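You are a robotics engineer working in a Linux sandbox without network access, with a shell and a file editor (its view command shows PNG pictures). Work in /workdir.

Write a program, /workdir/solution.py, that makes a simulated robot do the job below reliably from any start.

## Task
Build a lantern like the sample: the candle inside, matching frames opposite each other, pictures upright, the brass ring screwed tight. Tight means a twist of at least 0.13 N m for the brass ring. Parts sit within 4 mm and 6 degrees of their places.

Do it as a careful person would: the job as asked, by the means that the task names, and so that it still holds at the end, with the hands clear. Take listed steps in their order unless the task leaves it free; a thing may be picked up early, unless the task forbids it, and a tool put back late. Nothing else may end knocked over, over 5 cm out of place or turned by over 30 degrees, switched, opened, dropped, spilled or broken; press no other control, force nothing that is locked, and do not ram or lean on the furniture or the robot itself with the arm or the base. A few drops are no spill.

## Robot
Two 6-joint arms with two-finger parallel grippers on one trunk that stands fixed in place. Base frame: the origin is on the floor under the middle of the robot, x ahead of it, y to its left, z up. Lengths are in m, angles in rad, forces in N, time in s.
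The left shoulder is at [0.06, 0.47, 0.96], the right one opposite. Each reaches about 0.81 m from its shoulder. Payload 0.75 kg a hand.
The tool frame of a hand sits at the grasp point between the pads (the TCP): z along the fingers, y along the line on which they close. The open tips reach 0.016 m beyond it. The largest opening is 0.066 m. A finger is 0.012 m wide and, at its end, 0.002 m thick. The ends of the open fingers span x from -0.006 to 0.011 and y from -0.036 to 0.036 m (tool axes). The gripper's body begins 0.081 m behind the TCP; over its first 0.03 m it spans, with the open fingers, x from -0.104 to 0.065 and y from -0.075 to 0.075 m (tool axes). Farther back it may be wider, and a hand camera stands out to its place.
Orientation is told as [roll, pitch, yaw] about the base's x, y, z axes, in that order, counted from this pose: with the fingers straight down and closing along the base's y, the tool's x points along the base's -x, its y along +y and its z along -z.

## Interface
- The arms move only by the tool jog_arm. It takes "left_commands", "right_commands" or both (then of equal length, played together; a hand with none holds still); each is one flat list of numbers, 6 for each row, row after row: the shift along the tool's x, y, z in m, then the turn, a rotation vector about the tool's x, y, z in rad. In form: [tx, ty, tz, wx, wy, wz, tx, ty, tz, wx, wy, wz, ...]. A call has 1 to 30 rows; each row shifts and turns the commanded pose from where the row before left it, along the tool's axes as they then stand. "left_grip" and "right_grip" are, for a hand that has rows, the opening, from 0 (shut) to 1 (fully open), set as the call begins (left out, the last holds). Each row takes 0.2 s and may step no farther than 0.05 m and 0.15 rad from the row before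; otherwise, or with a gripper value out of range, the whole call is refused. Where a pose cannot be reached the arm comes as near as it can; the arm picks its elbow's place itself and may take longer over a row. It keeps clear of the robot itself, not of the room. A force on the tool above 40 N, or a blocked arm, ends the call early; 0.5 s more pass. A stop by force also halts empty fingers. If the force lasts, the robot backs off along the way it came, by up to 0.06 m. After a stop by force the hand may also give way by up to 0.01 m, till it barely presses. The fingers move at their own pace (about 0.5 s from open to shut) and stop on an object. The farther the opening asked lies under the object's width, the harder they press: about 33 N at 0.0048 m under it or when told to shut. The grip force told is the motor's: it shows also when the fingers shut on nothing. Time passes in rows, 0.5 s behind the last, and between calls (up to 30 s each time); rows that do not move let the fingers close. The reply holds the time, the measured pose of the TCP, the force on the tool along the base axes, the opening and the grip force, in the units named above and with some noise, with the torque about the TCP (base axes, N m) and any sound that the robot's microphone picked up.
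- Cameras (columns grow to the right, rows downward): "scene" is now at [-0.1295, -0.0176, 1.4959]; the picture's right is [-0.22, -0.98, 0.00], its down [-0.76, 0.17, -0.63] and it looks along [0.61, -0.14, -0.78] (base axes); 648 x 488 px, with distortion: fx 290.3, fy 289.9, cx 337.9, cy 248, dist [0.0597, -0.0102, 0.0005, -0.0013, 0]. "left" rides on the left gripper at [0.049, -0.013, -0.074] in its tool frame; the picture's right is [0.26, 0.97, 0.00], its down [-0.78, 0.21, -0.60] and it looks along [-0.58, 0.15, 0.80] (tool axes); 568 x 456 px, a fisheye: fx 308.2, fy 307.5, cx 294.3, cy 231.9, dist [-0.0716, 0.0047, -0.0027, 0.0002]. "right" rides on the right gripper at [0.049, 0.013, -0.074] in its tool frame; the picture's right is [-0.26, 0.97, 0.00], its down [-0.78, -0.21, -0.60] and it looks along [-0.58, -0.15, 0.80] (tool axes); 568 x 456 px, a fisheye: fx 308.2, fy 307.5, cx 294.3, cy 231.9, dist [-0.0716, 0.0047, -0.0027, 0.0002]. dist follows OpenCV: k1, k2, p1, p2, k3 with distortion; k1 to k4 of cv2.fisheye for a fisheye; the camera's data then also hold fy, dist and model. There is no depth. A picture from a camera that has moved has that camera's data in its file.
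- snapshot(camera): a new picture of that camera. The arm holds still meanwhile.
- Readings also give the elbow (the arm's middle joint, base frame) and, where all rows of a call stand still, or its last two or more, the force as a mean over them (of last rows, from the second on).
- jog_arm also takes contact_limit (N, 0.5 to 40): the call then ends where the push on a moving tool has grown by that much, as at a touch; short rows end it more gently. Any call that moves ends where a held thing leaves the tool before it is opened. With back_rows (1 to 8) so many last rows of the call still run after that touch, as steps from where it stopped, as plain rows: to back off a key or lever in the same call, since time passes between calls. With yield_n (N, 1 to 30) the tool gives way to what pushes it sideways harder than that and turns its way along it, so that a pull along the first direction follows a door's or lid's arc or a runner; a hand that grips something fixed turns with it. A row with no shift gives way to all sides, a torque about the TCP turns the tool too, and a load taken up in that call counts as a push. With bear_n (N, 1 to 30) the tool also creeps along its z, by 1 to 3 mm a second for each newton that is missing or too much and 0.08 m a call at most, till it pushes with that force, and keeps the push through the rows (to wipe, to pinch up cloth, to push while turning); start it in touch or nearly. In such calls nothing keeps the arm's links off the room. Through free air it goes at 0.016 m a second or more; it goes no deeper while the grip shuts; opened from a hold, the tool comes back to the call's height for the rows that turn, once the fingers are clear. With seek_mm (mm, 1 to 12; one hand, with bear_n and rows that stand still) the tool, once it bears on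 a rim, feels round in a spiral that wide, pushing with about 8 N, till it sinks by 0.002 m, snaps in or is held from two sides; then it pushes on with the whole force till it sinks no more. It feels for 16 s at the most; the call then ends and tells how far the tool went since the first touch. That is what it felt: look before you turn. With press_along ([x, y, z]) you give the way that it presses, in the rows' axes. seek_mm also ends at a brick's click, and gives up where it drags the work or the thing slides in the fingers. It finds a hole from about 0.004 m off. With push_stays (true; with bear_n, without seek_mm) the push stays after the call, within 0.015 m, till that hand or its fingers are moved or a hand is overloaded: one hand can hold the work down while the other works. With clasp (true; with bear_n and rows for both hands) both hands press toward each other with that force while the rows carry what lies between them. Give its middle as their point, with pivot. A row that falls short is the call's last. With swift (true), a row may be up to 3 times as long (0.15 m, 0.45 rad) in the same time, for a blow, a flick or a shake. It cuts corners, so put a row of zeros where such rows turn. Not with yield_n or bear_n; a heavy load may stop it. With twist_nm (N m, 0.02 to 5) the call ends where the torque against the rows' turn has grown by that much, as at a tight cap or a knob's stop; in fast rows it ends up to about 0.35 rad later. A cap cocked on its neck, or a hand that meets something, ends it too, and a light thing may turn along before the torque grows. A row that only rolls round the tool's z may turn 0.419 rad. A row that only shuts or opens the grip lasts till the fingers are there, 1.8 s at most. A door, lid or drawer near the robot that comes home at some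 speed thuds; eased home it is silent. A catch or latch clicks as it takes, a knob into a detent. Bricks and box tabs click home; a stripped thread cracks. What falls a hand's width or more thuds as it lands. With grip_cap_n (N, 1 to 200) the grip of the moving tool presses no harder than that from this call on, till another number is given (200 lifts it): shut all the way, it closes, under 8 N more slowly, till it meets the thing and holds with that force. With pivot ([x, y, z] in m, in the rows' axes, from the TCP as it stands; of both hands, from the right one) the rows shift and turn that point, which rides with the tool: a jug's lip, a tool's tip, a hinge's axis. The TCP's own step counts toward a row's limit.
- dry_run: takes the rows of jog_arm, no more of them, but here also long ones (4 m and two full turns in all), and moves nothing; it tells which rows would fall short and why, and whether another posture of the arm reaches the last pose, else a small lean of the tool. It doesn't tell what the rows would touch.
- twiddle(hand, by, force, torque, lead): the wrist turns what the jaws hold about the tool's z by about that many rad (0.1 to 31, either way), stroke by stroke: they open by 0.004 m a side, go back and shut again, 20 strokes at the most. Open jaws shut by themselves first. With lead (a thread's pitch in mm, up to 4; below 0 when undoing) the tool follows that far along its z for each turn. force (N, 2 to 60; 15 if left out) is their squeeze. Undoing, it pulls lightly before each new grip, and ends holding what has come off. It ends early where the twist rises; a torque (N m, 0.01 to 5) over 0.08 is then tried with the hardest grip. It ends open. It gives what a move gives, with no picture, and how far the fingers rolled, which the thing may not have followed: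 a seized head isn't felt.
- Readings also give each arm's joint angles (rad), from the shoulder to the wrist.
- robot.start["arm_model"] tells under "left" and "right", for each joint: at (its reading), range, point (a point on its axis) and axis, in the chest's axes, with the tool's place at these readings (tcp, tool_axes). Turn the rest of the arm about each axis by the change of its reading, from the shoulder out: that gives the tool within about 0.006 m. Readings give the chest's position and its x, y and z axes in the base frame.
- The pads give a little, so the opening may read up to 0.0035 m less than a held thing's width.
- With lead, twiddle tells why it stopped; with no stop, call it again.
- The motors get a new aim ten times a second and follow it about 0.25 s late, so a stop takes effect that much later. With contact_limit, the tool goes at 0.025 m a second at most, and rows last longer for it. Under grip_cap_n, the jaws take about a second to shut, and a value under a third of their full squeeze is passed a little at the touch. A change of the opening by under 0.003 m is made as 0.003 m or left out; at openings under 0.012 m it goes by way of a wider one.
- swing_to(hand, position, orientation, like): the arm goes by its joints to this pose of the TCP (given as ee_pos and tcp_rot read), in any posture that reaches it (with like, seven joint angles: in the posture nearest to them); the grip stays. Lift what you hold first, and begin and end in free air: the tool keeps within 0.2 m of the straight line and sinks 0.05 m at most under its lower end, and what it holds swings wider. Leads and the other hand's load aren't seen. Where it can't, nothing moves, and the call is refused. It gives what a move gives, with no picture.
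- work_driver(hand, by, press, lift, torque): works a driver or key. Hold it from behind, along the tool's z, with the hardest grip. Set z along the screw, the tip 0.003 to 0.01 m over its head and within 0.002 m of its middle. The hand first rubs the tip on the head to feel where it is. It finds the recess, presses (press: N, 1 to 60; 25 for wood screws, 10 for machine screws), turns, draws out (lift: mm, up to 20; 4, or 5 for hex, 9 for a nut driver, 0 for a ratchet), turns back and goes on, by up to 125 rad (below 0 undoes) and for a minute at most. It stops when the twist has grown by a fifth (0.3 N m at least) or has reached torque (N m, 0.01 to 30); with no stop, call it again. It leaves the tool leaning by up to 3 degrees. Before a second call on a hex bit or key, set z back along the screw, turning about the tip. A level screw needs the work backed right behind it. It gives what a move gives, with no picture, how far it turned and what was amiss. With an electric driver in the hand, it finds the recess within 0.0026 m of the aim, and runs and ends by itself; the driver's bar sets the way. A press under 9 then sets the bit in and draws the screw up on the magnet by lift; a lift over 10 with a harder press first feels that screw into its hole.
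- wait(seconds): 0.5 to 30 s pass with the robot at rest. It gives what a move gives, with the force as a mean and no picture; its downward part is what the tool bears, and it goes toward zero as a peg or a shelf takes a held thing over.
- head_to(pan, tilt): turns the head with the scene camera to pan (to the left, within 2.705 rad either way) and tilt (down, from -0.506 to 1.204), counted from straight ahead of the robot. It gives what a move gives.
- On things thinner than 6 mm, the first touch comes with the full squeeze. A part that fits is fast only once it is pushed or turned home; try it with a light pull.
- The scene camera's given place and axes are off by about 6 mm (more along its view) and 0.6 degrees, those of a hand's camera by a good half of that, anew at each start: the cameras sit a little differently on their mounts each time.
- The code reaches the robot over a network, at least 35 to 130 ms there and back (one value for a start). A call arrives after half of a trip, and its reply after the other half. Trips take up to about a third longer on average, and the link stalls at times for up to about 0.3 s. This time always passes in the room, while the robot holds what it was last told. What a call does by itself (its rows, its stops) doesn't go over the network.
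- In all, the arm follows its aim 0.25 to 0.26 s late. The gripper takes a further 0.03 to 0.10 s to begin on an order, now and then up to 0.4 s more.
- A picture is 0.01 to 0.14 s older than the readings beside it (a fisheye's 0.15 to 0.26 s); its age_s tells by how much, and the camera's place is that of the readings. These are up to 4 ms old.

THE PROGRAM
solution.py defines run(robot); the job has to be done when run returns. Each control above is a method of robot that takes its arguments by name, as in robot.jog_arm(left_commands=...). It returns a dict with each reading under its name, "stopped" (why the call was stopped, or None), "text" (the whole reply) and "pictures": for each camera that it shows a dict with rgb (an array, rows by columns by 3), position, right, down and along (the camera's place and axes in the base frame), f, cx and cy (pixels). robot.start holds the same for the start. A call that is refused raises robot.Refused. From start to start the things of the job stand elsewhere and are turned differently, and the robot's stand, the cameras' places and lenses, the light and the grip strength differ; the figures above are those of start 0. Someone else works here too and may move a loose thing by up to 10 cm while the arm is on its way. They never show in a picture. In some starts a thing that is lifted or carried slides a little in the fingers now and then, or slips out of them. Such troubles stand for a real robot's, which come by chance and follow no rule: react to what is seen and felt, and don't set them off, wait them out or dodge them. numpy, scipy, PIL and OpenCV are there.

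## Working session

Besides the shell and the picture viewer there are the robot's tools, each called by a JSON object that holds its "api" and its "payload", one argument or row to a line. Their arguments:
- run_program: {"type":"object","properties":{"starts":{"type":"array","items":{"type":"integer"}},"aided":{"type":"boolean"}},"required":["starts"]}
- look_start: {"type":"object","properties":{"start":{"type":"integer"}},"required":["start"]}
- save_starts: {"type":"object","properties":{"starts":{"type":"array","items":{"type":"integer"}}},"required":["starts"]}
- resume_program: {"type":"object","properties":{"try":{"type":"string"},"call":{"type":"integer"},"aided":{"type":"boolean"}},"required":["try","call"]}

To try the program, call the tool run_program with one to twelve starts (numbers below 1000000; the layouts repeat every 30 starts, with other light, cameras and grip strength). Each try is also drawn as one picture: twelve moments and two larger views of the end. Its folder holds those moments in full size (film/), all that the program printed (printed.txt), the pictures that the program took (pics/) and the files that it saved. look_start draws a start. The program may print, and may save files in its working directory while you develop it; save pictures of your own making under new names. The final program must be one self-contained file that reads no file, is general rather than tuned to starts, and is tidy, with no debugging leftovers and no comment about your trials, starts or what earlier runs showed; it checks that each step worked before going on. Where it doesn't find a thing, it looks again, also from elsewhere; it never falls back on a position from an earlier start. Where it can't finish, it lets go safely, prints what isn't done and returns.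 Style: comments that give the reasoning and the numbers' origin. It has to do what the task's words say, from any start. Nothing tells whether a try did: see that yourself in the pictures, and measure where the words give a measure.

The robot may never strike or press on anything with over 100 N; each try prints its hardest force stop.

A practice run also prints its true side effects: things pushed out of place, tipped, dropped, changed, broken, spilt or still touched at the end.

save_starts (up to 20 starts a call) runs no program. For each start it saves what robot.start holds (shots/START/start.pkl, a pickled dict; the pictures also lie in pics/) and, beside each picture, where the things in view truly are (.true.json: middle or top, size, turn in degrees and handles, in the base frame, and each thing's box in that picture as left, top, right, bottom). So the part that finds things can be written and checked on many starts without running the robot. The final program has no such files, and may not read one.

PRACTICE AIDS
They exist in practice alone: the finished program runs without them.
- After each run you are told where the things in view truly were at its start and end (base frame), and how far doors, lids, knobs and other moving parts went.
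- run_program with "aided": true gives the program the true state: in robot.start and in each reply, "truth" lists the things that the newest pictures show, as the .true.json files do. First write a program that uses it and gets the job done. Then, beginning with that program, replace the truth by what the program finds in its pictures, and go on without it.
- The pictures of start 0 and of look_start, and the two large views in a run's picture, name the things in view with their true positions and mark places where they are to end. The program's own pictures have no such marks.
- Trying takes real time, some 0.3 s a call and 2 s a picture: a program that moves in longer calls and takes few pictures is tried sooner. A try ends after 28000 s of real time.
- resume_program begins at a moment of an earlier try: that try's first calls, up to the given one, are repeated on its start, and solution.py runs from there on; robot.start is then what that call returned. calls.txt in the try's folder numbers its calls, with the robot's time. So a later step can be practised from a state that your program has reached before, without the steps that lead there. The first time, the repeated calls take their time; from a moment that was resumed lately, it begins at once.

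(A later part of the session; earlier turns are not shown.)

{"api": "run_program", "payload": {
  "starts": [300,301,302,303,304,305,306,307,308,309,310,311]
}}

```text
start 300: the program ran to its end; ended at 1134 s after 806 calls; force stops 0; side effects: none; picture: runs/031_start300/film.png
truly, at the start (base frame, m): lantern base middle [0.422, -0.083, 0.763], turned 156.0 degrees; square post middle [0.377, 0.089, 0.815], turned -82.0 degrees; tree frame middle [0.365, 0.181, 0.814], turned -82.0 degrees; square post middle [0.429, 0.096, 0.815], turned -82.0 degrees; tree frame middle [0.416, 0.188, 0.814], turned -82.0 degrees; square post middle [0.48, 0.103, 0.815], turned -82.0 degrees; star frame middle [0.468, 0.195, 0.814], turned -82.0 degrees; square post middle [0.532, 0.11, 0.815], turned -82.0 degrees; star frame middle [0.52, 0.202, 0.814], turned -82.0 degrees; cream candle middle [0.471, -0.267, 0.786], turned -91.0 degrees; lantern roof middle [0.43, -0.392, 0.789], turned -91.0 degrees; brass ring middle [0.391, -0.266, 0.78], turned -91.0 degrees; slotted board middle [0.447, 0.157, 0.759], turned -82.0 degrees; lantern parts tray middle [0.43, -0.352, 0.755], turned -91.0 degrees; masking tape scrap middle [0.593, 0.171, 0.752], turned -155.0 degrees
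truly, at the end (base frame, m): lantern base middle [0.368, -0.034, 0.763], turned 170.0 degrees; tree frame middle [0.359, -0.084, 0.821], turned -10.0 degrees; square post middle [0.31, -0.075, 0.822], turned -100.0 degrees; tree frame middle [0.376, 0.015, 0.821], turned -10.0 degrees; square post middle [0.425, 0.007, 0.822], turned -10.0 degrees; star frame middle [0.417, -0.043, 0.821], turned -100.0 degrees; square post middle [0.327, 0.023, 0.822], turned 170.0 degrees; star frame middle [0.318, -0.025, 0.821], turned -100.0 degrees; lantern roof middle [0.367, -0.033, 0.905], turned -10.0 degrees; brass ring middle [0.367, -0.033, 0.954], turned 65.0 degrees; lantern parts tray middle [0.427, -0.363, 0.755], turned -95.0 degrees; sample lantern middle [0.438, -0.594, 0.877], turned -90.0 degrees; slotted board middle [0.447, 0.157, 0.759], turned -83.0 degrees; masking tape scrap middle [0.576, -0.368, 0.751], turned 131.0 degrees
truly, parts that move: bottom right frame tab turns from 0 (shut) to 100 (open) degrees: -0 at the start, -0 to -0 on the way, -0 at the end; bottom left frame tab turns from 0 (shut) to 100 (open) degrees: 92 at the start, 92 to 92 on the way, 92 at the end; lower right frame tab turns from 0 (shut) to 100 (open) degrees: -0 at the start, -0 to -0 on the way, -0 at the end; lower left frame tab turns from 0 (shut) to 100 (open) degrees: 92 at the start, 92 to 92 on the way, 92 at the end; upper left frame tab turns from 0 (shut) to 100 (open) degrees: -0 at the start, -0 to -0 on the way, -0 at the end
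The lantern is built.

start 301: the program ran to its end; ended at 1293 s after 859 calls; force stops 0; side effects: none; picture: runs/031_start301/film.png
truly, at the start (base frame, m): lantern base middle [0.349, -0.062, 0.763], turned -103.0 degrees; square post middle [0.265, 0.117, 0.815], turned -84.0 degrees; tree frame middle [0.256, 0.21, 0.814], turned -84.0 degrees; square post middle [0.317, 0.123, 0.815], turned -84.0 degrees; tree frame middle [0.307, 0.215, 0.814], turned -84.0 degrees; square post middle [0.369, 0.129, 0.815], turned -84.0 degrees; star frame middle [0.359, 0.221, 0.814], turned -84.0 degrees; square post middle [0.421, 0.134, 0.815], turned -84.0 degrees; star frame middle [0.411, 0.227, 0.814], turned -84.0 degrees; cream candle middle [0.386, -0.216, 0.786], turned -180.0 degrees; lantern roof middle [0.335, -0.335, 0.789], turned -88.0 degrees; brass ring middle [0.299, -0.21, 0.764], turned -41.0 degrees; slotted board middle [0.337, 0.183, 0.759], turned -84.0 degrees; masking tape scrap middle [0.493, 0.221, 0.752], turned -155.0 degrees; lantern parts tray middle [0.333, -0.295, 0.755], turned -88.0 degrees; masking tape scrap middle [0.476, -0.318, 0.751], turned 131.0 degrees
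truly, at the end (base frame, m): lantern base middle [0.328, -0.006, 0.763], turned -100.0 degrees; tree frame middle [0.319, -0.054, 0.821], turned -10.0 degrees; square post middle [0.27, -0.046, 0.822], turned -100.0 degrees; tree frame middle [0.337, 0.044, 0.821], turned -10.0 degrees; square post middle [0.385, 0.035, 0.822], turned -10.0 degrees; star frame middle [0.377, -0.015, 0.821], turned -100.0 degrees; square post middle [0.288, 0.052, 0.822], turned -101.0 degrees; star frame middle [0.279, 0.004, 0.821], turned -101.0 degrees; cream candle middle [0.327, -0.006, 0.794], turned -153.0 degrees; lantern roof middle [0.326, -0.004, 0.905], turned -10.0 degrees; brass ring middle [0.326, -0.004, 0.954], turned 57.0 degrees; lantern parts tray middle [0.33, -0.295, 0.755], turned -89.0 degrees; sample lantern middle [0.389, -0.569, 0.877], turned -82.0 degrees; slotted board middle [0.337, 0.183, 0.759], turned -84.0 degrees; masking tape scrap middle [0.476, -0.318, 0.751], turned 131.0 degrees; masking tape scrap middle [0.493, 0.221, 0.752], turned -155.0 degrees
truly, parts that move: lower left frame tab turns from 0 (shut) to 100 (open) degrees: 92 at the start, 92 to 92 on the way, 92 at the end; bottom right frame tab turns from 0 (shut) to 100 (open) degrees: -0 at the start, -0 to -0 on the way, -0 at the end; lower right frame tab turns from 0 (shut) to 100 (open) degrees: -0 at the start, -0 to -0 on the way, -0 at the end; bottom left frame tab turns from 0 (shut) to 100 (open) degrees: 92 at the start, 92 to 92 on the way, 92 at the end
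The lantern is built.

start 302: the program ran to its end; ended at 1297 s after 894 calls; force stops 0; side effects: none; picture: runs/031_start302/film.png
truly, at the start (base frame, m): lantern base middle [0.346, -0.104, 0.763], turned 64.0 degrees; square post middle [0.28, 0.079, 0.815], turned -91.0 degrees; tree frame middle [0.282, 0.172, 0.814], turned -91.0 degrees; square post middle [0.332, 0.078, 0.815], turned -91.0 degrees; tree frame middle [0.334, 0.171, 0.814], turned -91.0 degrees; square post middle [0.384, 0.077, 0.815], turned -91.0 degrees; star frame middle [0.386, 0.17, 0.814], turned -91.0 degrees; square post middle [0.436, 0.077, 0.815], turned -91.0 degrees; star frame middle [0.438, 0.17, 0.814], turned -91.0 degrees; cream candle middle [0.357, -0.262, 0.786], turned -102.0 degrees; lantern roof middle [0.351, -0.391, 0.789], turned -88.0 degrees; brass ring middle [0.461, -0.294, 0.759], turned 176.0 degrees; slotted board middle [0.359, 0.136, 0.759], turned -91.0 degrees; lantern parts tray middle [0.349, -0.351, 0.755], turned -88.0 degrees; masking tape scrap middle [0.493, 0.171, 0.752], turned -155.0 degrees; masking tape scrap middle [0.476, -0.368, 0.751], turned 131.0 degrees
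truly, at the end (base frame, m): lantern base middle [0.334, -0.05, 0.763], turned 80.0 degrees; tree frame middle [0.325, -0.1, 0.821], turned -10.0 degrees; square post middle [0.276, -0.091, 0.822], turned -100.0 degrees; tree frame middle [0.342, -0.001, 0.821], turned -10.0 degrees; square post middle [0.392, -0.01, 0.822], turned -100.0 degrees; star frame middle [0.383, -0.059, 0.821], turned -100.0 degrees; square post middle [0.293, 0.007, 0.822], turned -100.0 degrees; star frame middle [0.285, -0.042, 0.821], turned -100.0 degrees; cream candle middle [0.333, -0.05, 0.794], turned -101.0 degrees; lantern roof middle [0.334, -0.049, 0.905], turned -10.0 degrees; brass ring middle [0.334, -0.049, 0.954], turned -122.0 degrees; lantern parts tray middle [0.341, -0.349, 0.755], turned -89.0 degrees; masking tape scrap middle [0.476, -0.368, 0.751], turned 131.0 degrees; sample lantern middle [0.355, -0.618, 0.877], turned -80.0 degrees; slotted board middle [0.359, 0.136, 0.759], turned -91.0 degrees; masking tape scrap middle [0.493, 0.171, 0.752], turned -155.0 degrees
truly, parts that move: lower left frame tab turns from 0 (shut) to 100 (open) degrees: 92 at the start, 92 to 92 on the way, 92 at the end; bottom left frame tab turns from 0 (shut) to 100 (open) degrees: 92 at the start, 92 to 92 on the way, 92 at the end; bottom right frame tab turns from 0 (shut) to 100 (open) degrees: -0 at the start, -0 to -0 on the way, -0 at the end; lower right frame tab turns from 0 (shut) to 100 (open) degrees: -0 at the start, -0 to -0 on the way, -0 at the end; upper left frame tab turns from 0 (shut) to 100 (open) degrees: -0 at the start, -0 to -0 on the way, -0 at the end
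The lantern is built.

start 303: the program ran to its end; ended at 1287 s after 842 calls; force stops 0; side effects: none; picture: runs/031_start303/film.png
truly, at the start (base frame, m): lantern base middle [0.311, -0.165, 0.763], turned 167.0 degrees; square post middle [0.259, 0.002, 0.815], turned -92.0 degrees; tree frame middle [0.263, 0.094, 0.814], turned -92.0 degrees; square post middle [0.311, 0.0, 0.815], turned -92.0 degrees; tree frame middle [0.315, 0.092, 0.814], turned -92.0 degrees; square post middle [0.363, -0.003, 0.815], turned -92.0 degrees; star frame middle [0.367, 0.09, 0.814], turned -92.0 degrees; square post middle [0.415, -0.005, 0.815], turned -92.0 degrees; star frame middle [0.419, 0.088, 0.814], turned -92.0 degrees; cream candle middle [0.4, -0.312, 0.786], turned -175.0 degrees; lantern roof middle [0.338, -0.441, 0.789], turned -89.0 degrees; brass ring middle [0.286, -0.32, 0.764], turned 47.0 degrees; slotted board middle [0.339, 0.056, 0.759], turned -92.0 degrees; lantern parts tray middle [0.337, -0.401, 0.755], turned -89.0 degrees; masking tape scrap middle [0.493, 0.121, 0.752], turned -155.0 degrees; masking tape scrap middle [0.476, -0.418, 0.751], turned 131.0 degrees
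truly, at the end (base frame, m): lantern base middle [0.329, -0.131, 0.763], turned 170.0 degrees; square post middle [0.37, -0.188, 0.822], turned -100.0 degrees; tree frame middle [0.321, -0.18, 0.821], turned 170.0 degrees; square post middle [0.271, -0.171, 0.822], turned -100.0 degrees; tree frame middle [0.338, -0.081, 0.821], turned 170.0 degrees; square post middle [0.387, -0.09, 0.822], turned -100.0 degrees; star frame middle [0.379, -0.139, 0.821], turned -100.0 degrees; square post middle [0.288, -0.073, 0.822], turned -100.0 degrees; star frame middle [0.28, -0.122, 0.821], turned -100.0 degrees; cream candle middle [0.329, -0.131, 0.794], turned -148.0 degrees; lantern roof middle [0.328, -0.13, 0.905], turned -10.0 degrees; brass ring middle [0.328, -0.13, 0.954], turned -123.0 degrees; lantern parts tray middle [0.333, -0.402, 0.755], turned -90.0 degrees; masking tape scrap middle [0.476, -0.418, 0.751], turned 131.0 degrees; sample lantern middle [0.322, -0.629, 0.877], turned -92.0 degrees; masking tape roll middle [0.59, 0.305, 0.762], turned -70.0 degrees
truly, parts that move: lower right frame tab turns from 0 (shut) to 100 (open) degrees: -0 at the start, -0 to -0 on the way, -0 at the end; bottom left frame tab turns from 0 (shut) to 100 (open) degrees: 92 at the start, 92 to 92 on the way, 92 at the end; bottom right frame tab turns from 0 (shut) to 100 (open) degrees: -0 at the start, -0 to -0 on the way, -0 at the end; lower left frame tab turns from 0 (shut) to 100 (open) degrees: 92 at the start, 92 to 92 on the way, 92 at the end; upper left frame tab turns from 0 (shut) to 100 (open) degrees: -0 at the start, -0 to -0 on the way, -0 at the end
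The lantern is built.

start 304: the program ran to its end; ended at 1303 s after 868 calls; force stops 0; side effects: none; picture: runs/031_start304/film.png
truly, at the start (base frame, m): lantern base middle [0.484, -0.104, 0.763], turned -21.0 degrees; square post middle [0.37, 0.058, 0.815], turned -96.0 degrees; tree frame middle [0.38, 0.15, 0.814], turned -96.0 degrees; square post middle [0.422, 0.052, 0.815], turned -96.0 degrees; tree frame middle [0.432, 0.144, 0.814], turned -96.0 degrees; square post middle [0.473, 0.046, 0.815], turned -96.0 degrees; star frame middle [0.484, 0.139, 0.814], turned -96.0 degrees; square post middle [0.525, 0.04, 0.815], turned -96.0 degrees; star frame middle [0.535, 0.133, 0.814], turned -96.0 degrees; cream candle middle [0.473, -0.27, 0.786], turned -89.0 degrees; lantern roof middle [0.435, -0.396, 0.789], turned -89.0 degrees; brass ring middle [0.361, -0.248, 0.766], turned 144.0 degrees; cotton rag middle [0.675, 0.575, 0.753], its own corners [[0.608, 0.635, 0.751], [0.608, 0.628, 0.753], [0.61, 0.629, 0.754], [0.614, 0.633, 0.756]], 27% lying open; lantern parts tray middle [0.434, -0.356, 0.755], turned -89.0 degrees
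truly, at the end (base frame, m): lantern base middle [0.385, -0.063, 0.763], turned -10.0 degrees; tree frame middle [0.377, -0.112, 0.821], turned 170.0 degrees; square post middle [0.327, -0.102, 0.822], turned -100.0 degrees; tree frame middle [0.394, -0.014, 0.821], turned -10.0 degrees; square post middle [0.443, -0.023, 0.822], turned -101.0 degrees; star frame middle [0.435, -0.072, 0.821], turned -101.0 degrees; square post middle [0.346, -0.005, 0.822], turned 170.0 degrees; star frame middle [0.336, -0.053, 0.821], turned -100.0 degrees; cream candle middle [0.385, -0.063, 0.794], turned -47.0 degrees; lantern roof middle [0.384, -0.06, 0.905], turned -11.0 degrees; brass ring middle [0.384, -0.06, 0.954], turned 62.0 degrees; lantern parts tray middle [0.428, -0.354, 0.755], turned -89.0 degrees; sample lantern middle [0.417, -0.586, 0.877], turned -89.0 degrees; slotted board middle [0.454, 0.107, 0.759], turned -96.0 degrees; masking tape scrap middle [0.576, -0.368, 0.751], turned 131.0 degrees
truly, parts that move: upper left frame tab turns from 0 (shut) to 100 (open) degrees: -0 at the start, -0 to -0 on the way, -0 at the end; lower right frame tab turns from 0 (shut) to 100 (open) degrees: -0 at the start, -0 to -0 on the way, -0 at the end; bottom right frame tab turns from 0 (shut) to 100 (open) degrees: -0 at the start, -0 to -0 on the way, -0 at the end; bottom left frame tab turns from 0 (shut) to 100 (open) degrees: 92 at the start, 92 to 92 on the way, 92 at the end; lower left frame tab turns from 0 (shut) to 100 (open) degrees: 92 at the start, 92 to 92 on the way, 92 at the end
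The lantern is built.

start 305: the program ran to its end; ended at 1265 s after 855 calls; force stops 0; side effects: none; picture: runs/031_start305/film.png
truly, at the start (base frame, m): lantern base middle [0.353, 0.012, 0.763], turned 176.0 degrees; square post middle [0.268, 0.183, 0.815], turned -92.0 degrees; tree frame middle [0.271, 0.276, 0.814], turned -92.0 degrees; square post middle [0.32, 0.181, 0.815], turned -92.0 degrees; tree frame middle [0.323, 0.274, 0.814], turned -92.0 degrees; square post middle [0.372, 0.18, 0.815], turned -92.0 degrees; star frame middle [0.375, 0.273, 0.814], turned -92.0 degrees; square post middle [0.424, 0.178, 0.815], turned -92.0 degrees; star frame middle [0.427, 0.271, 0.814], turned -92.0 degrees; cream candle middle [0.359, -0.142, 0.786], turned -88.0 degrees; lantern roof middle [0.324, -0.269, 0.789], turned -88.0 degrees; brass ring middle [0.263, -0.134, 0.764], turned 58.0 degrees; lantern parts tray middle [0.322, -0.229, 0.755], turned -88.0 degrees; slotted board middle [0.348, 0.239, 0.759], turned -92.0 degrees; masking tape scrap middle [0.493, 0.271, 0.752], turned -155.0 degrees; masking tape scrap middle [0.476, -0.268, 0.751], turned 131.0 degrees
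truly, at the end (base frame, m): lantern base middle [0.328, 0.041, 0.763], turned 170.0 degrees; tree frame middle [0.32, -0.008, 0.821], turned -10.0 degrees; square post middle [0.271, 0.001, 0.822], turned -100.0 degrees; tree frame middle [0.338, 0.09, 0.821], turned -10.0 degrees; square post middle [0.386, 0.082, 0.822], turned -100.0 degrees; star frame middle [0.378, 0.032, 0.821], turned -100.0 degrees; square post middle [0.288, 0.099, 0.822], turned 170.0 degrees; star frame middle [0.279, 0.05, 0.821], turned -100.0 degrees; cream candle middle [0.329, 0.042, 0.794], turned -81.0 degrees; lantern roof middle [0.328, 0.042, 0.905], turned -10.0 degrees; brass ring middle [0.328, 0.042, 0.954], turned 58.0 degrees; sample lantern middle [0.305, -0.486, 0.877], turned -78.0 degrees; slotted board middle [0.348, 0.239, 0.759], turned -92.0 degrees; lantern parts tray middle [0.321, -0.24, 0.755], turned -89.0 degrees; masking tape scrap middle [0.476, -0.268, 0.751], turned 131.0 degrees; masking tape scrap middle [0.493, 0.271, 0.752], turned -155.0 degrees
truly, parts that move: bottom left frame tab turns from 0 (shut) to 100 (open) degrees: 92 at the start, 92 to 92 on the way, 92 at the end; bottom right frame tab turns from 0 (shut) to 100 (open) degrees: -0 at the start, -0 to -0 on the way, -0 at the end; lower left frame tab turns from 0 (shut) to 100 (open) degrees: 92 at the start, 92 to 92 on the way, 92 at the end
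The lantern is built.

start 306: the program ran to its end; ended at 1140 s after 821 calls; force stops 0; side effects: none; picture: runs/031_start306/film.png
truly, at the start (base frame, m): lantern base middle [0.487, 0.023, 0.763], turned -29.0 degrees; square post middle [0.435, 0.182, 0.815], turned -87.0 degrees; tree frame middle [0.43, 0.275, 0.814], turned -87.0 degrees; square post middle [0.487, 0.185, 0.815], turned -87.0 degrees; tree frame middle [0.482, 0.277, 0.814], turned -87.0 degrees; square post middle [0.539, 0.188, 0.815], turned -87.0 degrees; star frame middle [0.534, 0.28, 0.814], turned -87.0 degrees; square post middle [0.591, 0.191, 0.815], turned -87.0 degrees; star frame middle [0.586, 0.283, 0.814], turned -87.0 degrees; cream candle middle [0.526, -0.199, 0.786], turned -89.0 degrees; lantern roof middle [0.488, -0.325, 0.789], turned -89.0 degrees; brass ring middle [0.446, -0.201, 0.78], turned -89.0 degrees; lantern parts tray middle [0.488, -0.285, 0.755], turned -89.0 degrees; slotted board middle [0.51, 0.244, 0.759], turned -87.0 degrees; masking tape scrap middle [0.626, -0.318, 0.751], turned 131.0 degrees
truly, at the end (base frame, m): lantern base middle [0.436, 0.035, 0.763], turned -11.0 degrees; tree frame middle [0.427, -0.014, 0.821], turned -11.0 degrees; square post middle [0.378, -0.005, 0.822], turned -100.0 degrees; tree frame middle [0.445, 0.084, 0.821], turned -11.0 degrees; square post middle [0.494, 0.075, 0.822], turned -101.0 degrees; star frame middle [0.482, 0.027, 0.821], turned -101.0 degrees; square post middle [0.396, 0.094, 0.822], turned -101.0 degrees; star frame middle [0.387, 0.044, 0.821], turned -101.0 degrees; cream candle middle [0.436, 0.036, 0.794], turned -66.0 degrees; lantern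 roof middle [0.436, 0.036, 0.905], turned -10.0 degrees; brass ring middle [0.436, 0.036, 0.954], turned 66.0 degrees; sample lantern middle [0.486, -0.534, 0.877], turned -75.0 degrees; lantern parts tray middle [0.485, -0.286, 0.755], turned -89.0 degrees; slotted board middle [0.51, 0.244, 0.759], turned -87.0 degrees
truly, parts that move: bottom right frame tab turns from 0 (shut) to 100 (open) degrees: -0 at the start, -0 to -0 on the way, -0 at the end; bottom left frame tab turns from 0 (shut) to 100 (open) degrees: 92 at the start, 92 to 92 on the way, 92 at the end; lower right frame tab turns from 0 (shut) to 100 (open) degrees: -0 at the start, -0 to -0 on the way, -0 at the end; lower left frame tab turns from 0 (shut) to 100 (open) degrees: 92 at the start, 92 to 92 on the way, 92 at the end; upper left frame tab turns from 0 (shut) to 100 (open) degrees: -0 at the start, -0 to -0 on the way, -0 at the end
Trying again: the base is not where it was.
The lantern is built.

start 307: the program ran to its end; ended at 1215 s after 868 calls; force stops 0; side effects: none; picture: runs/031_start307/film.png
truly, at the start (base frame, m): lantern base middle [0.416, -0.098, 0.763], turned 28.0 degrees; square post middle [0.379, 0.082, 0.815], turned -81.0 degrees; tree frame middle [0.364, 0.173, 0.814], turned -81.0 degrees; square post middle [0.43, 0.09, 0.815], turned -81.0 degrees; tree frame middle [0.415, 0.182, 0.814], turned -81.0 degrees; square post middle [0.482, 0.098, 0.815], turned -81.0 degrees; star frame middle [0.467, 0.19, 0.814], turned -81.0 degrees; square post middle [0.533, 0.106, 0.815], turned -81.0 degrees; star frame middle [0.518, 0.198, 0.814], turned -81.0 degrees; cream candle middle [0.438, -0.268, 0.786], turned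 8.0 degrees; lantern roof middle [0.423, -0.398, 0.789], turned -89.0 degrees; brass ring middle [0.501, -0.263, 0.766], turned 39.0 degrees; slotted board middle [0.447, 0.151, 0.759], turned -81.0 degrees; masking tape scrap middle [0.593, 0.171, 0.752], turned -155.0 degrees; lantern parts tray middle [0.423, -0.358, 0.755], turned -89.0 degrees
truly, at the end (base frame, m): lantern base middle [0.358, -0.05, 0.763], turned -10.0 degrees; tree frame middle [0.35, -0.099, 0.821], turned -10.0 degrees; square post middle [0.3, -0.09, 0.822], turned -100.0 degrees; tree frame middle [0.367, -0.001, 0.821], turned -10.0 degrees; square post middle [0.417, -0.01, 0.822], turned -10.0 degrees; star frame middle [0.408, -0.059, 0.821], turned -100.0 degrees; square post middle [0.317, 0.008, 0.822], turned -100.0 degrees; star frame middle [0.309, -0.042, 0.821], turned -100.0 degrees; lantern roof middle [0.358, -0.049, 0.905], turned -10.0 degrees; brass ring middle [0.358, -0.049, 0.954], turned 60.0 degrees; lantern parts tray middle [0.411, -0.36, 0.755], turned -89.0 degrees; slotted board middle [0.447, 0.151, 0.759], turned -81.0 degrees; sample lantern middle [0.496, -0.594, 0.877], turned -92.0 degrees; masking tape scrap middle [0.576, -0.368, 0.751], turned 131.0 degrees
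truly, parts that move: lower right frame tab turns from 0 (shut) to 100 (open) degrees: -0 at the start, -0 to -0 on the way, -0 at the end; bottom right frame tab turns from 0 (shut) to 100 (open) degrees: -0 at the start, -0 to -0 on the way, -0 at the end; bottom left frame tab turns from 0 (shut) to 100 (open) degrees: 92 at the start, 92 to 92 on the way, 92 at the end; lower left frame tab turns from 0 (shut) to 100 (open) degrees: 92 at the start, 92 to 92 on the way, 92 at the end
Trying again: the right arm stopped in row 1 (right hand): the held thing left the tool; the commanded pose is now the measured one.
The lantern is built.

start 308: the program ran to its end; ended at 1247 s after 857 calls; force stops 0; side effects: none; picture: runs/031_start308/film.png
truly, at the start (base frame, m): lantern base middle [0.524, 0.001, 0.763], turned -135.0 degrees; square post middle [0.416, 0.221, 0.815], turned -97.0 degrees; tree frame middle [0.428, 0.314, 0.814], turned -97.0 degrees; square post middle [0.468, 0.215, 0.815], turned -97.0 degrees; tree frame middle [0.48, 0.307, 0.814], turned -97.0 degrees; square post middle [0.52, 0.208, 0.815], turned -97.0 degrees; star frame middle [0.531, 0.3, 0.814], turned -97.0 degrees; square post middle [0.571, 0.202, 0.815], turned -97.0 degrees; star frame middle [0.583, 0.294, 0.814], turned -97.0 degrees; cream candle middle [0.522, -0.183, 0.786], turned -84.0 degrees; lantern roof middle [0.496, -0.311, 0.789], turned -84.0 degrees; brass ring middle [0.451, -0.185, 0.764], turned -16.0 degrees; lantern parts tray middle [0.492, -0.272, 0.755], turned -84.0 degrees; masking tape scrap middle [0.626, -0.268, 0.751], turned 131.0 degrees; slotted board middle [0.501, 0.269, 0.759], turned -97.0 degrees
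truly, at the end (base frame, m): lantern base middle [0.432, 0.042, 0.763], turned -99.0 degrees; tree frame middle [0.424, -0.007, 0.821], turned -9.0 degrees; square post middle [0.375, 0.001, 0.822], turned 171.0 degrees; tree frame middle [0.439, 0.092, 0.821], turned -8.0 degrees; square post middle [0.488, 0.084, 0.822], turned -99.0 degrees; star frame middle [0.481, 0.035, 0.821], turned -99.0 degrees; square post middle [0.39, 0.099, 0.822], turned -98.0 degrees; star frame middle [0.382, 0.05, 0.821], turned -99.0 degrees; cream candle middle [0.432, 0.042, 0.794], turned -71.0 degrees; lantern roof middle [0.43, 0.044, 0.905], turned -9.0 degrees; brass ring middle [0.43, 0.044, 0.954], turned -116.0 degrees; sample lantern middle [0.524, -0.516, 0.877], turned -97.0 degrees; lantern parts tray middle [0.488, -0.272, 0.755], turned -84.0 degrees; slotted board middle [0.501, 0.269, 0.759], turned -97.0 degrees
truly, parts that move: bottom right frame tab turns from 0 (shut) to 100 (open) degrees: -0 at the start, -0 to -0 on the way, -0 at the end; lower right frame tab turns from 0 (shut) to 100 (open) degrees: -0 at the start, -0 to -0 on the way, -0 at the end; bottom left frame tab turns from 0 (shut) to 100 (open) degrees: 92 at the start, 92 to 92 on the way, 92 at the end; lower left frame tab turns from 0 (shut) to 100 (open) degrees: 92 at the start, 92 to 92 on the way, 92 at the end
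Trying again: the jaws have missed the ring.
Trying again: the right hand has met something.
The lantern is built.

start 309: the program ran to its end; ended at 1237 s after 845 calls; force stops 0; side effects: none; picture: runs/031_start309/film.png
truly, at the start (base frame, m): lantern base middle [0.362, -0.048, 0.763], turned 69.0 degrees; square post middle [0.249, 0.127, 0.815], turned -91.0 degrees; tree frame middle [0.251, 0.22, 0.814], turned -91.0 degrees; square post middle [0.301, 0.125, 0.815], turned -91.0 degrees; tree frame middle [0.303, 0.218, 0.814], turned -91.0 degrees; square post middle [0.353, 0.124, 0.815], turned -91.0 degrees; star frame middle [0.355, 0.217, 0.814], turned -91.0 degrees; square post middle [0.405, 0.123, 0.815], turned -91.0 degrees; star frame middle [0.407, 0.216, 0.814], turned -91.0 degrees; cream candle middle [0.384, -0.201, 0.786], turned -92.0 degrees; lantern roof middle [0.34, -0.325, 0.789], turned -92.0 degrees; brass ring middle [0.304, -0.198, 0.78], turned -92.0 degrees; slotted board middle [0.328, 0.183, 0.759], turned -91.0 degrees; masking tape scrap middle [0.493, 0.221, 0.752], turned -155.0 degrees; lantern parts tray middle [0.341, -0.285, 0.755], turned -92.0 degrees; masking tape strip middle [0.582, 0.363, 0.762], its own corners [[0.518, 0.392, 0.75], [0.645, 0.382, 0.751], [0.645, 0.382, 0.774], [0.518, 0.392, 0.773]], 17% lying open
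truly, at the end (base frame, m): lantern base middle [0.335, 0.002, 0.763], turned 81.0 degrees; tree frame middle [0.327, -0.047, 0.821], turned -9.0 degrees; square post middle [0.277, -0.039, 0.822], turned -99.0 degrees; tree frame middle [0.342, 0.052, 0.821], turned -10.0 degrees; square post middle [0.392, 0.044, 0.822], turned -9.0 degrees; star frame middle [0.384, -0.006, 0.821], turned -99.0 degrees; square post middle [0.294, 0.06, 0.822], turned 171.0 degrees; star frame middle [0.285, 0.011, 0.821], turned -99.0 degrees; cream candle middle [0.334, 0.002, 0.794], turned -60.0 degrees; lantern roof middle [0.335, 0.003, 0.905], turned -9.0 degrees; brass ring middle [0.335, 0.003, 0.954], turned 62.0 degrees; lantern parts tray middle [0.338, -0.293, 0.755], turned -94.0 degrees; sample lantern middle [0.335, -0.554, 0.877], turned -65.0 degrees; slotted board middle [0.328, 0.183, 0.759], turned -91.0 degrees; masking tape scrap middle [0.476, -0.318, 0.751], turned 131.0 degrees; masking tape scrap middle [0.493, 0.221, 0.752], turned -155.0 degrees
truly, parts that move: bottom right frame tab turns from 0 (shut) to 100 (open) degrees: -0 at the start, -0 to -0 on the way, -0 at the end; lower right frame tab turns from 0 (shut) to 100 (open) degrees: -0 at the start, -0 to -0 on the way, -0 at the end; bottom left frame tab turns from 0 (shut) to 100 (open) degrees: 92 at the start, 92 to 92 on the way, 92 at the end; lower left frame tab turns from 0 (shut) to 100 (open) degrees: 92 at the start, 92 to 92 on the way, 92 at the end
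Trying again: the right arm stopped in row 2 (right hand): the held thing left the tool; the commanded pose is now the measured one.
The lantern is built.

start 310: the program ran to its end; ended at 1220 s after 829 calls; force stops 0; side effects: none; picture: runs/031_start310/film.png
truly, at the start (base frame, m): lantern base middle [0.491, -0.02, 0.763], turned -84.0 degrees; square post middle [0.386, 0.142, 0.815], turned -78.0 degrees; tree frame middle [0.367, 0.233, 0.814], turned -78.0 degrees; square post middle [0.436, 0.153, 0.815], turned -78.0 degrees; tree frame middle [0.417, 0.244, 0.814], turned -78.0 degrees; square post middle [0.487, 0.163, 0.815], turned -78.0 degrees; star frame middle [0.468, 0.254, 0.814], turned -78.0 degrees; square post middle [0.538, 0.174, 0.815], turned -78.0 degrees; star frame middle [0.519, 0.265, 0.814], turned -78.0 degrees; cream candle middle [0.481, -0.178, 0.786], turned -173.0 degrees; lantern roof middle [0.419, -0.298, 0.789], turned -91.0 degrees; brass ring middle [0.398, -0.168, 0.764], turned -133.0 degrees; lantern parts tray middle [0.42, -0.258, 0.755], turned -91.0 degrees; slotted board middle [0.45, 0.215, 0.759], turned -78.0 degrees; masking tape scrap middle [0.576, -0.268, 0.751], turned 131.0 degrees; masking tape scrap middle [0.593, 0.271, 0.752], turned -155.0 degrees
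truly, at the end (base frame, m): lantern base middle [0.37, 0.013, 0.763], turned -99.0 degrees; tree frame middle [0.362, -0.036, 0.821], turned -9.0 degrees; square post middle [0.313, -0.028, 0.822], turned -99.0 degrees; tree frame middle [0.377, 0.063, 0.821], turned -9.0 degrees; square post middle [0.426, 0.055, 0.822], turned -9.0 degrees; star frame middle [0.419, 0.005, 0.821], turned -99.0 degrees; square post middle [0.328, 0.07, 0.822], turned 172.0 degrees; star frame middle [0.32, 0.021, 0.821], turned -98.0 degrees; lantern roof middle [0.368, 0.014, 0.905], turned -9.0 degrees; brass ring middle [0.368, 0.014, 0.954], turned 67.0 degrees; sample lantern middle [0.471, -0.487, 0.877], turned -92.0 degrees; lantern parts tray middle [0.416, -0.265, 0.755], turned -93.0 degrees; slotted board middle [0.45, 0.215, 0.759], turned -78.0 degrees; masking tape scrap middle [0.576, -0.268, 0.751], turned 131.0 degrees; masking tape scrap middle [0.593, 0.271, 0.752], turned -155.0 degrees
truly, parts that move: bottom right frame tab turns from 0 (shut) to 100 (open) degrees: -0 at the start, -0 to -0 on the way, -0 at the end; lower right frame tab turns from 0 (shut) to 100 (open) degrees: -0 at the start, -0 to -0 on the way, -0 at the end; bottom left frame tab turns from 0 (shut) to 100 (open) degrees: 92 at the start, 92 to 92 on the way, 92 at the end; lower left frame tab turns from 0 (shut) to 100 (open) degrees: 92 at the start, 92 to 92 on the way, 92 at the end
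The lantern is built.

start 311: the program ran to its end; ended at 1249 s after 862 calls; force stops 0; side effects: none; picture: runs/031_start311/film.png
truly, at the start (base frame, m): lantern base middle [0.381, -0.034, 0.763], turned 155.0 degrees; square post middle [0.327, 0.114, 0.815], turned -81.0 degrees; tree frame middle [0.313, 0.206, 0.814], turned -81.0 degrees; square post middle [0.378, 0.122, 0.815], turned -81.0 degrees; tree frame middle [0.364, 0.214, 0.814], turned -81.0 degrees; square post middle [0.43, 0.13, 0.815], turned -81.0 degrees; star frame middle [0.415, 0.222, 0.814], turned -81.0 degrees; square post middle [0.481, 0.138, 0.815], turned -81.0 degrees; star frame middle [0.467, 0.23, 0.814], turned -81.0 degrees; cream candle middle [0.392, -0.19, 0.786], turned 102.0 degrees; lantern roof middle [0.377, -0.329, 0.789], turned -89.0 degrees; brass ring middle [0.334, -0.205, 0.78], turned -89.0 degrees; slotted board middle [0.395, 0.183, 0.759], turned -81.0 degrees; masking tape scrap middle [0.543, 0.221, 0.752], turned -155.0 degrees; masking tape strip middle [0.632, 0.363, 0.762], its own corners [[0.568, 0.391, 0.75], [0.695, 0.382, 0.751], [0.695, 0.381, 0.774], [0.568, 0.391, 0.773]], 17% lying open; lantern parts tray middle [0.376, -0.289, 0.755], turned -89.0 degrees
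truly, at the end (base frame, m): lantern base middle [0.334, -0.017, 0.763], turned 169.0 degrees; tree frame middle [0.325, -0.067, 0.821], turned -11.0 degrees; square post middle [0.275, -0.057, 0.822], turned -101.0 degrees; tree frame middle [0.344, 0.032, 0.821], turned -11.0 degrees; square post middle [0.393, 0.022, 0.822], turned -11.0 degrees; star frame middle [0.384, -0.027, 0.821], turned -101.0 degrees; square post middle [0.294, 0.041, 0.822], turned -101.0 degrees; star frame middle [0.285, -0.008, 0.821], turned -101.0 degrees; cream candle middle [0.335, -0.018, 0.794], turned 124.0 degrees; lantern roof middle [0.335, -0.017, 0.905], turned -11.0 degrees; brass ring middle [0.335, -0.017, 0.954], turned 59.0 degrees; sample lantern middle [0.39, -0.522, 0.877], turned -92.0 degrees; lantern parts tray middle [0.373, -0.29, 0.755], turned -89.0 degrees; slotted board middle [0.395, 0.183, 0.759], turned -81.0 degrees; masking tape scrap middle [0.526, -0.318, 0.751], turned 131.0 degrees; masking tape scrap middle [0.543, 0.221, 0.752], turned -155.0 degrees
truly, parts that move: upper left frame tab turns from 0 (shut) to 100 (open) degrees: -0 at the start, -0 to -0 on the way, -0 at the end; bottom right frame tab turns from 0 (shut) to 100 (open) degrees: -0 at the start, -0 to -0 on the way, -0 at the end; bottom left frame tab turns from 0 (shut) to 100 (open) degrees: 92 at the start, 92 to 92 on the way, 92 at the end; lower right frame tab turns from 0 (shut) to 100 (open) degrees: -0 at the start, -0 to -0 on the way, -0 at the end; lower left frame tab turns from 0 (shut) to 100 (open) degrees: 92 at the start, 92 to 92 on the way, 92 at the end
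The lantern is built.
```

View /workdir/runs/031_start306/film.png

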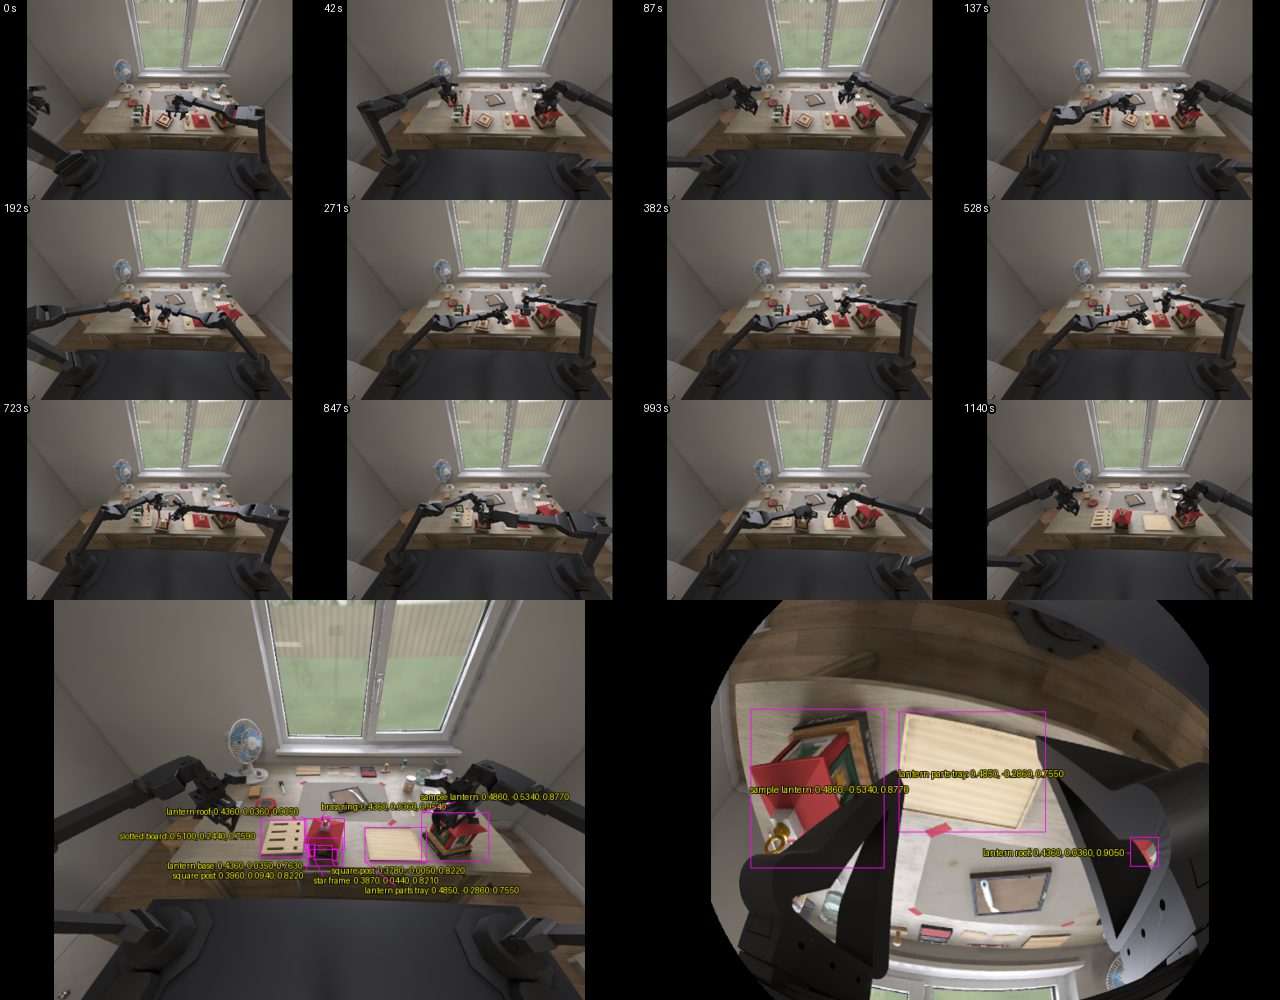

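```bash
cd /workdir
ls runs/031_start306 runs/031_start306/film; ls runs/031_start306/pics | tail -32 | tr '\n' ' '
```

```text
runs/031_start306:
calls.txt
film
film.png
pics
printed.txt
solution.py

runs/031_start306/film:
00_0s.png
01_42s.png
02_87s.png
03_137s.png
04_192s.png
05_271s.png
06_382s.png
07_528s.png
08_723s.png
09_847s.png
10_993s.png
11_1140s.png
805_right.json 805_right.png 810_left.json 810_left.png 812_right.json 812_right.png 820_left.json 820_left.png 822_right.json 822_right.png 832_left.json 832_left.png 834_right.json 834_right.png 838_right.json 838_right.png 841_right.json 841_right.png 845_right.json 845_right.png 856_right.json 856_right.png 858_left.json 858_left.png 862_right.json 862_right.png 864_left.json 864_left.png 873_right.json 873_right.png 875_left.json 875_left.png 
```

```bash
cd /workdir && python3 - <<'EOF'
import cv2,numpy as np
ims=[cv2.imread(f'runs/031_start306/pics/{n}.png') for n in ('838_right','841_right','864_left','875_left')]
ims=[cv2.resize(i[10:330,110:470],None,fx=1.6,fy=1.6,interpolation=cv2.INTER_CUBIC) for i in ims]
cv2.imwrite('tmp/a.png',np.vstack([np.hstack(ims[:2]),np.hstack(ims[2:])]))
EOF
cat > tmp/k5.py <<'EOF'
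import glob,numpy as np
A=[]
for f in sorted(glob.glob('runs/02[0-6]_start*/notes.txt')):
    if '/023' in f or '/024' in f: continue
    for l in open(f):
        w=l.replace('[',' ').replace(']',' ').split()
        if len(w)>3 and w[1]=='final' and w[3]=='frame':
            v=np.array(w[-6:],float)
            if abs(v[3])>28: print(f[5:17],l.strip())
            A.append(v)
print(len(A),np.percentile(np.abs(A),[50,90,99],axis=0).round(1))
EOF
python3 tmp/k5.py
```

```text
025_start123 [750] final green frame 0.76 [-1.7   2.68  0.96 31.11  6.23  7.81]
025_start125 [767] final green frame 0.77 [-1.18  4.14  0.4  35.69  6.6   7.34]
026_start134 [769] final green frame 0.68 [-1.24  2.77  1.37 37.98  6.    1.54]
246 [[  0.2   0.7   0.5   7.    2.4   3.2]
 [  1.    1.3   2.3  15.4   7.    8.3]
 [  4.7   2.8   8.4  27.9 164.9  15.6]]
```

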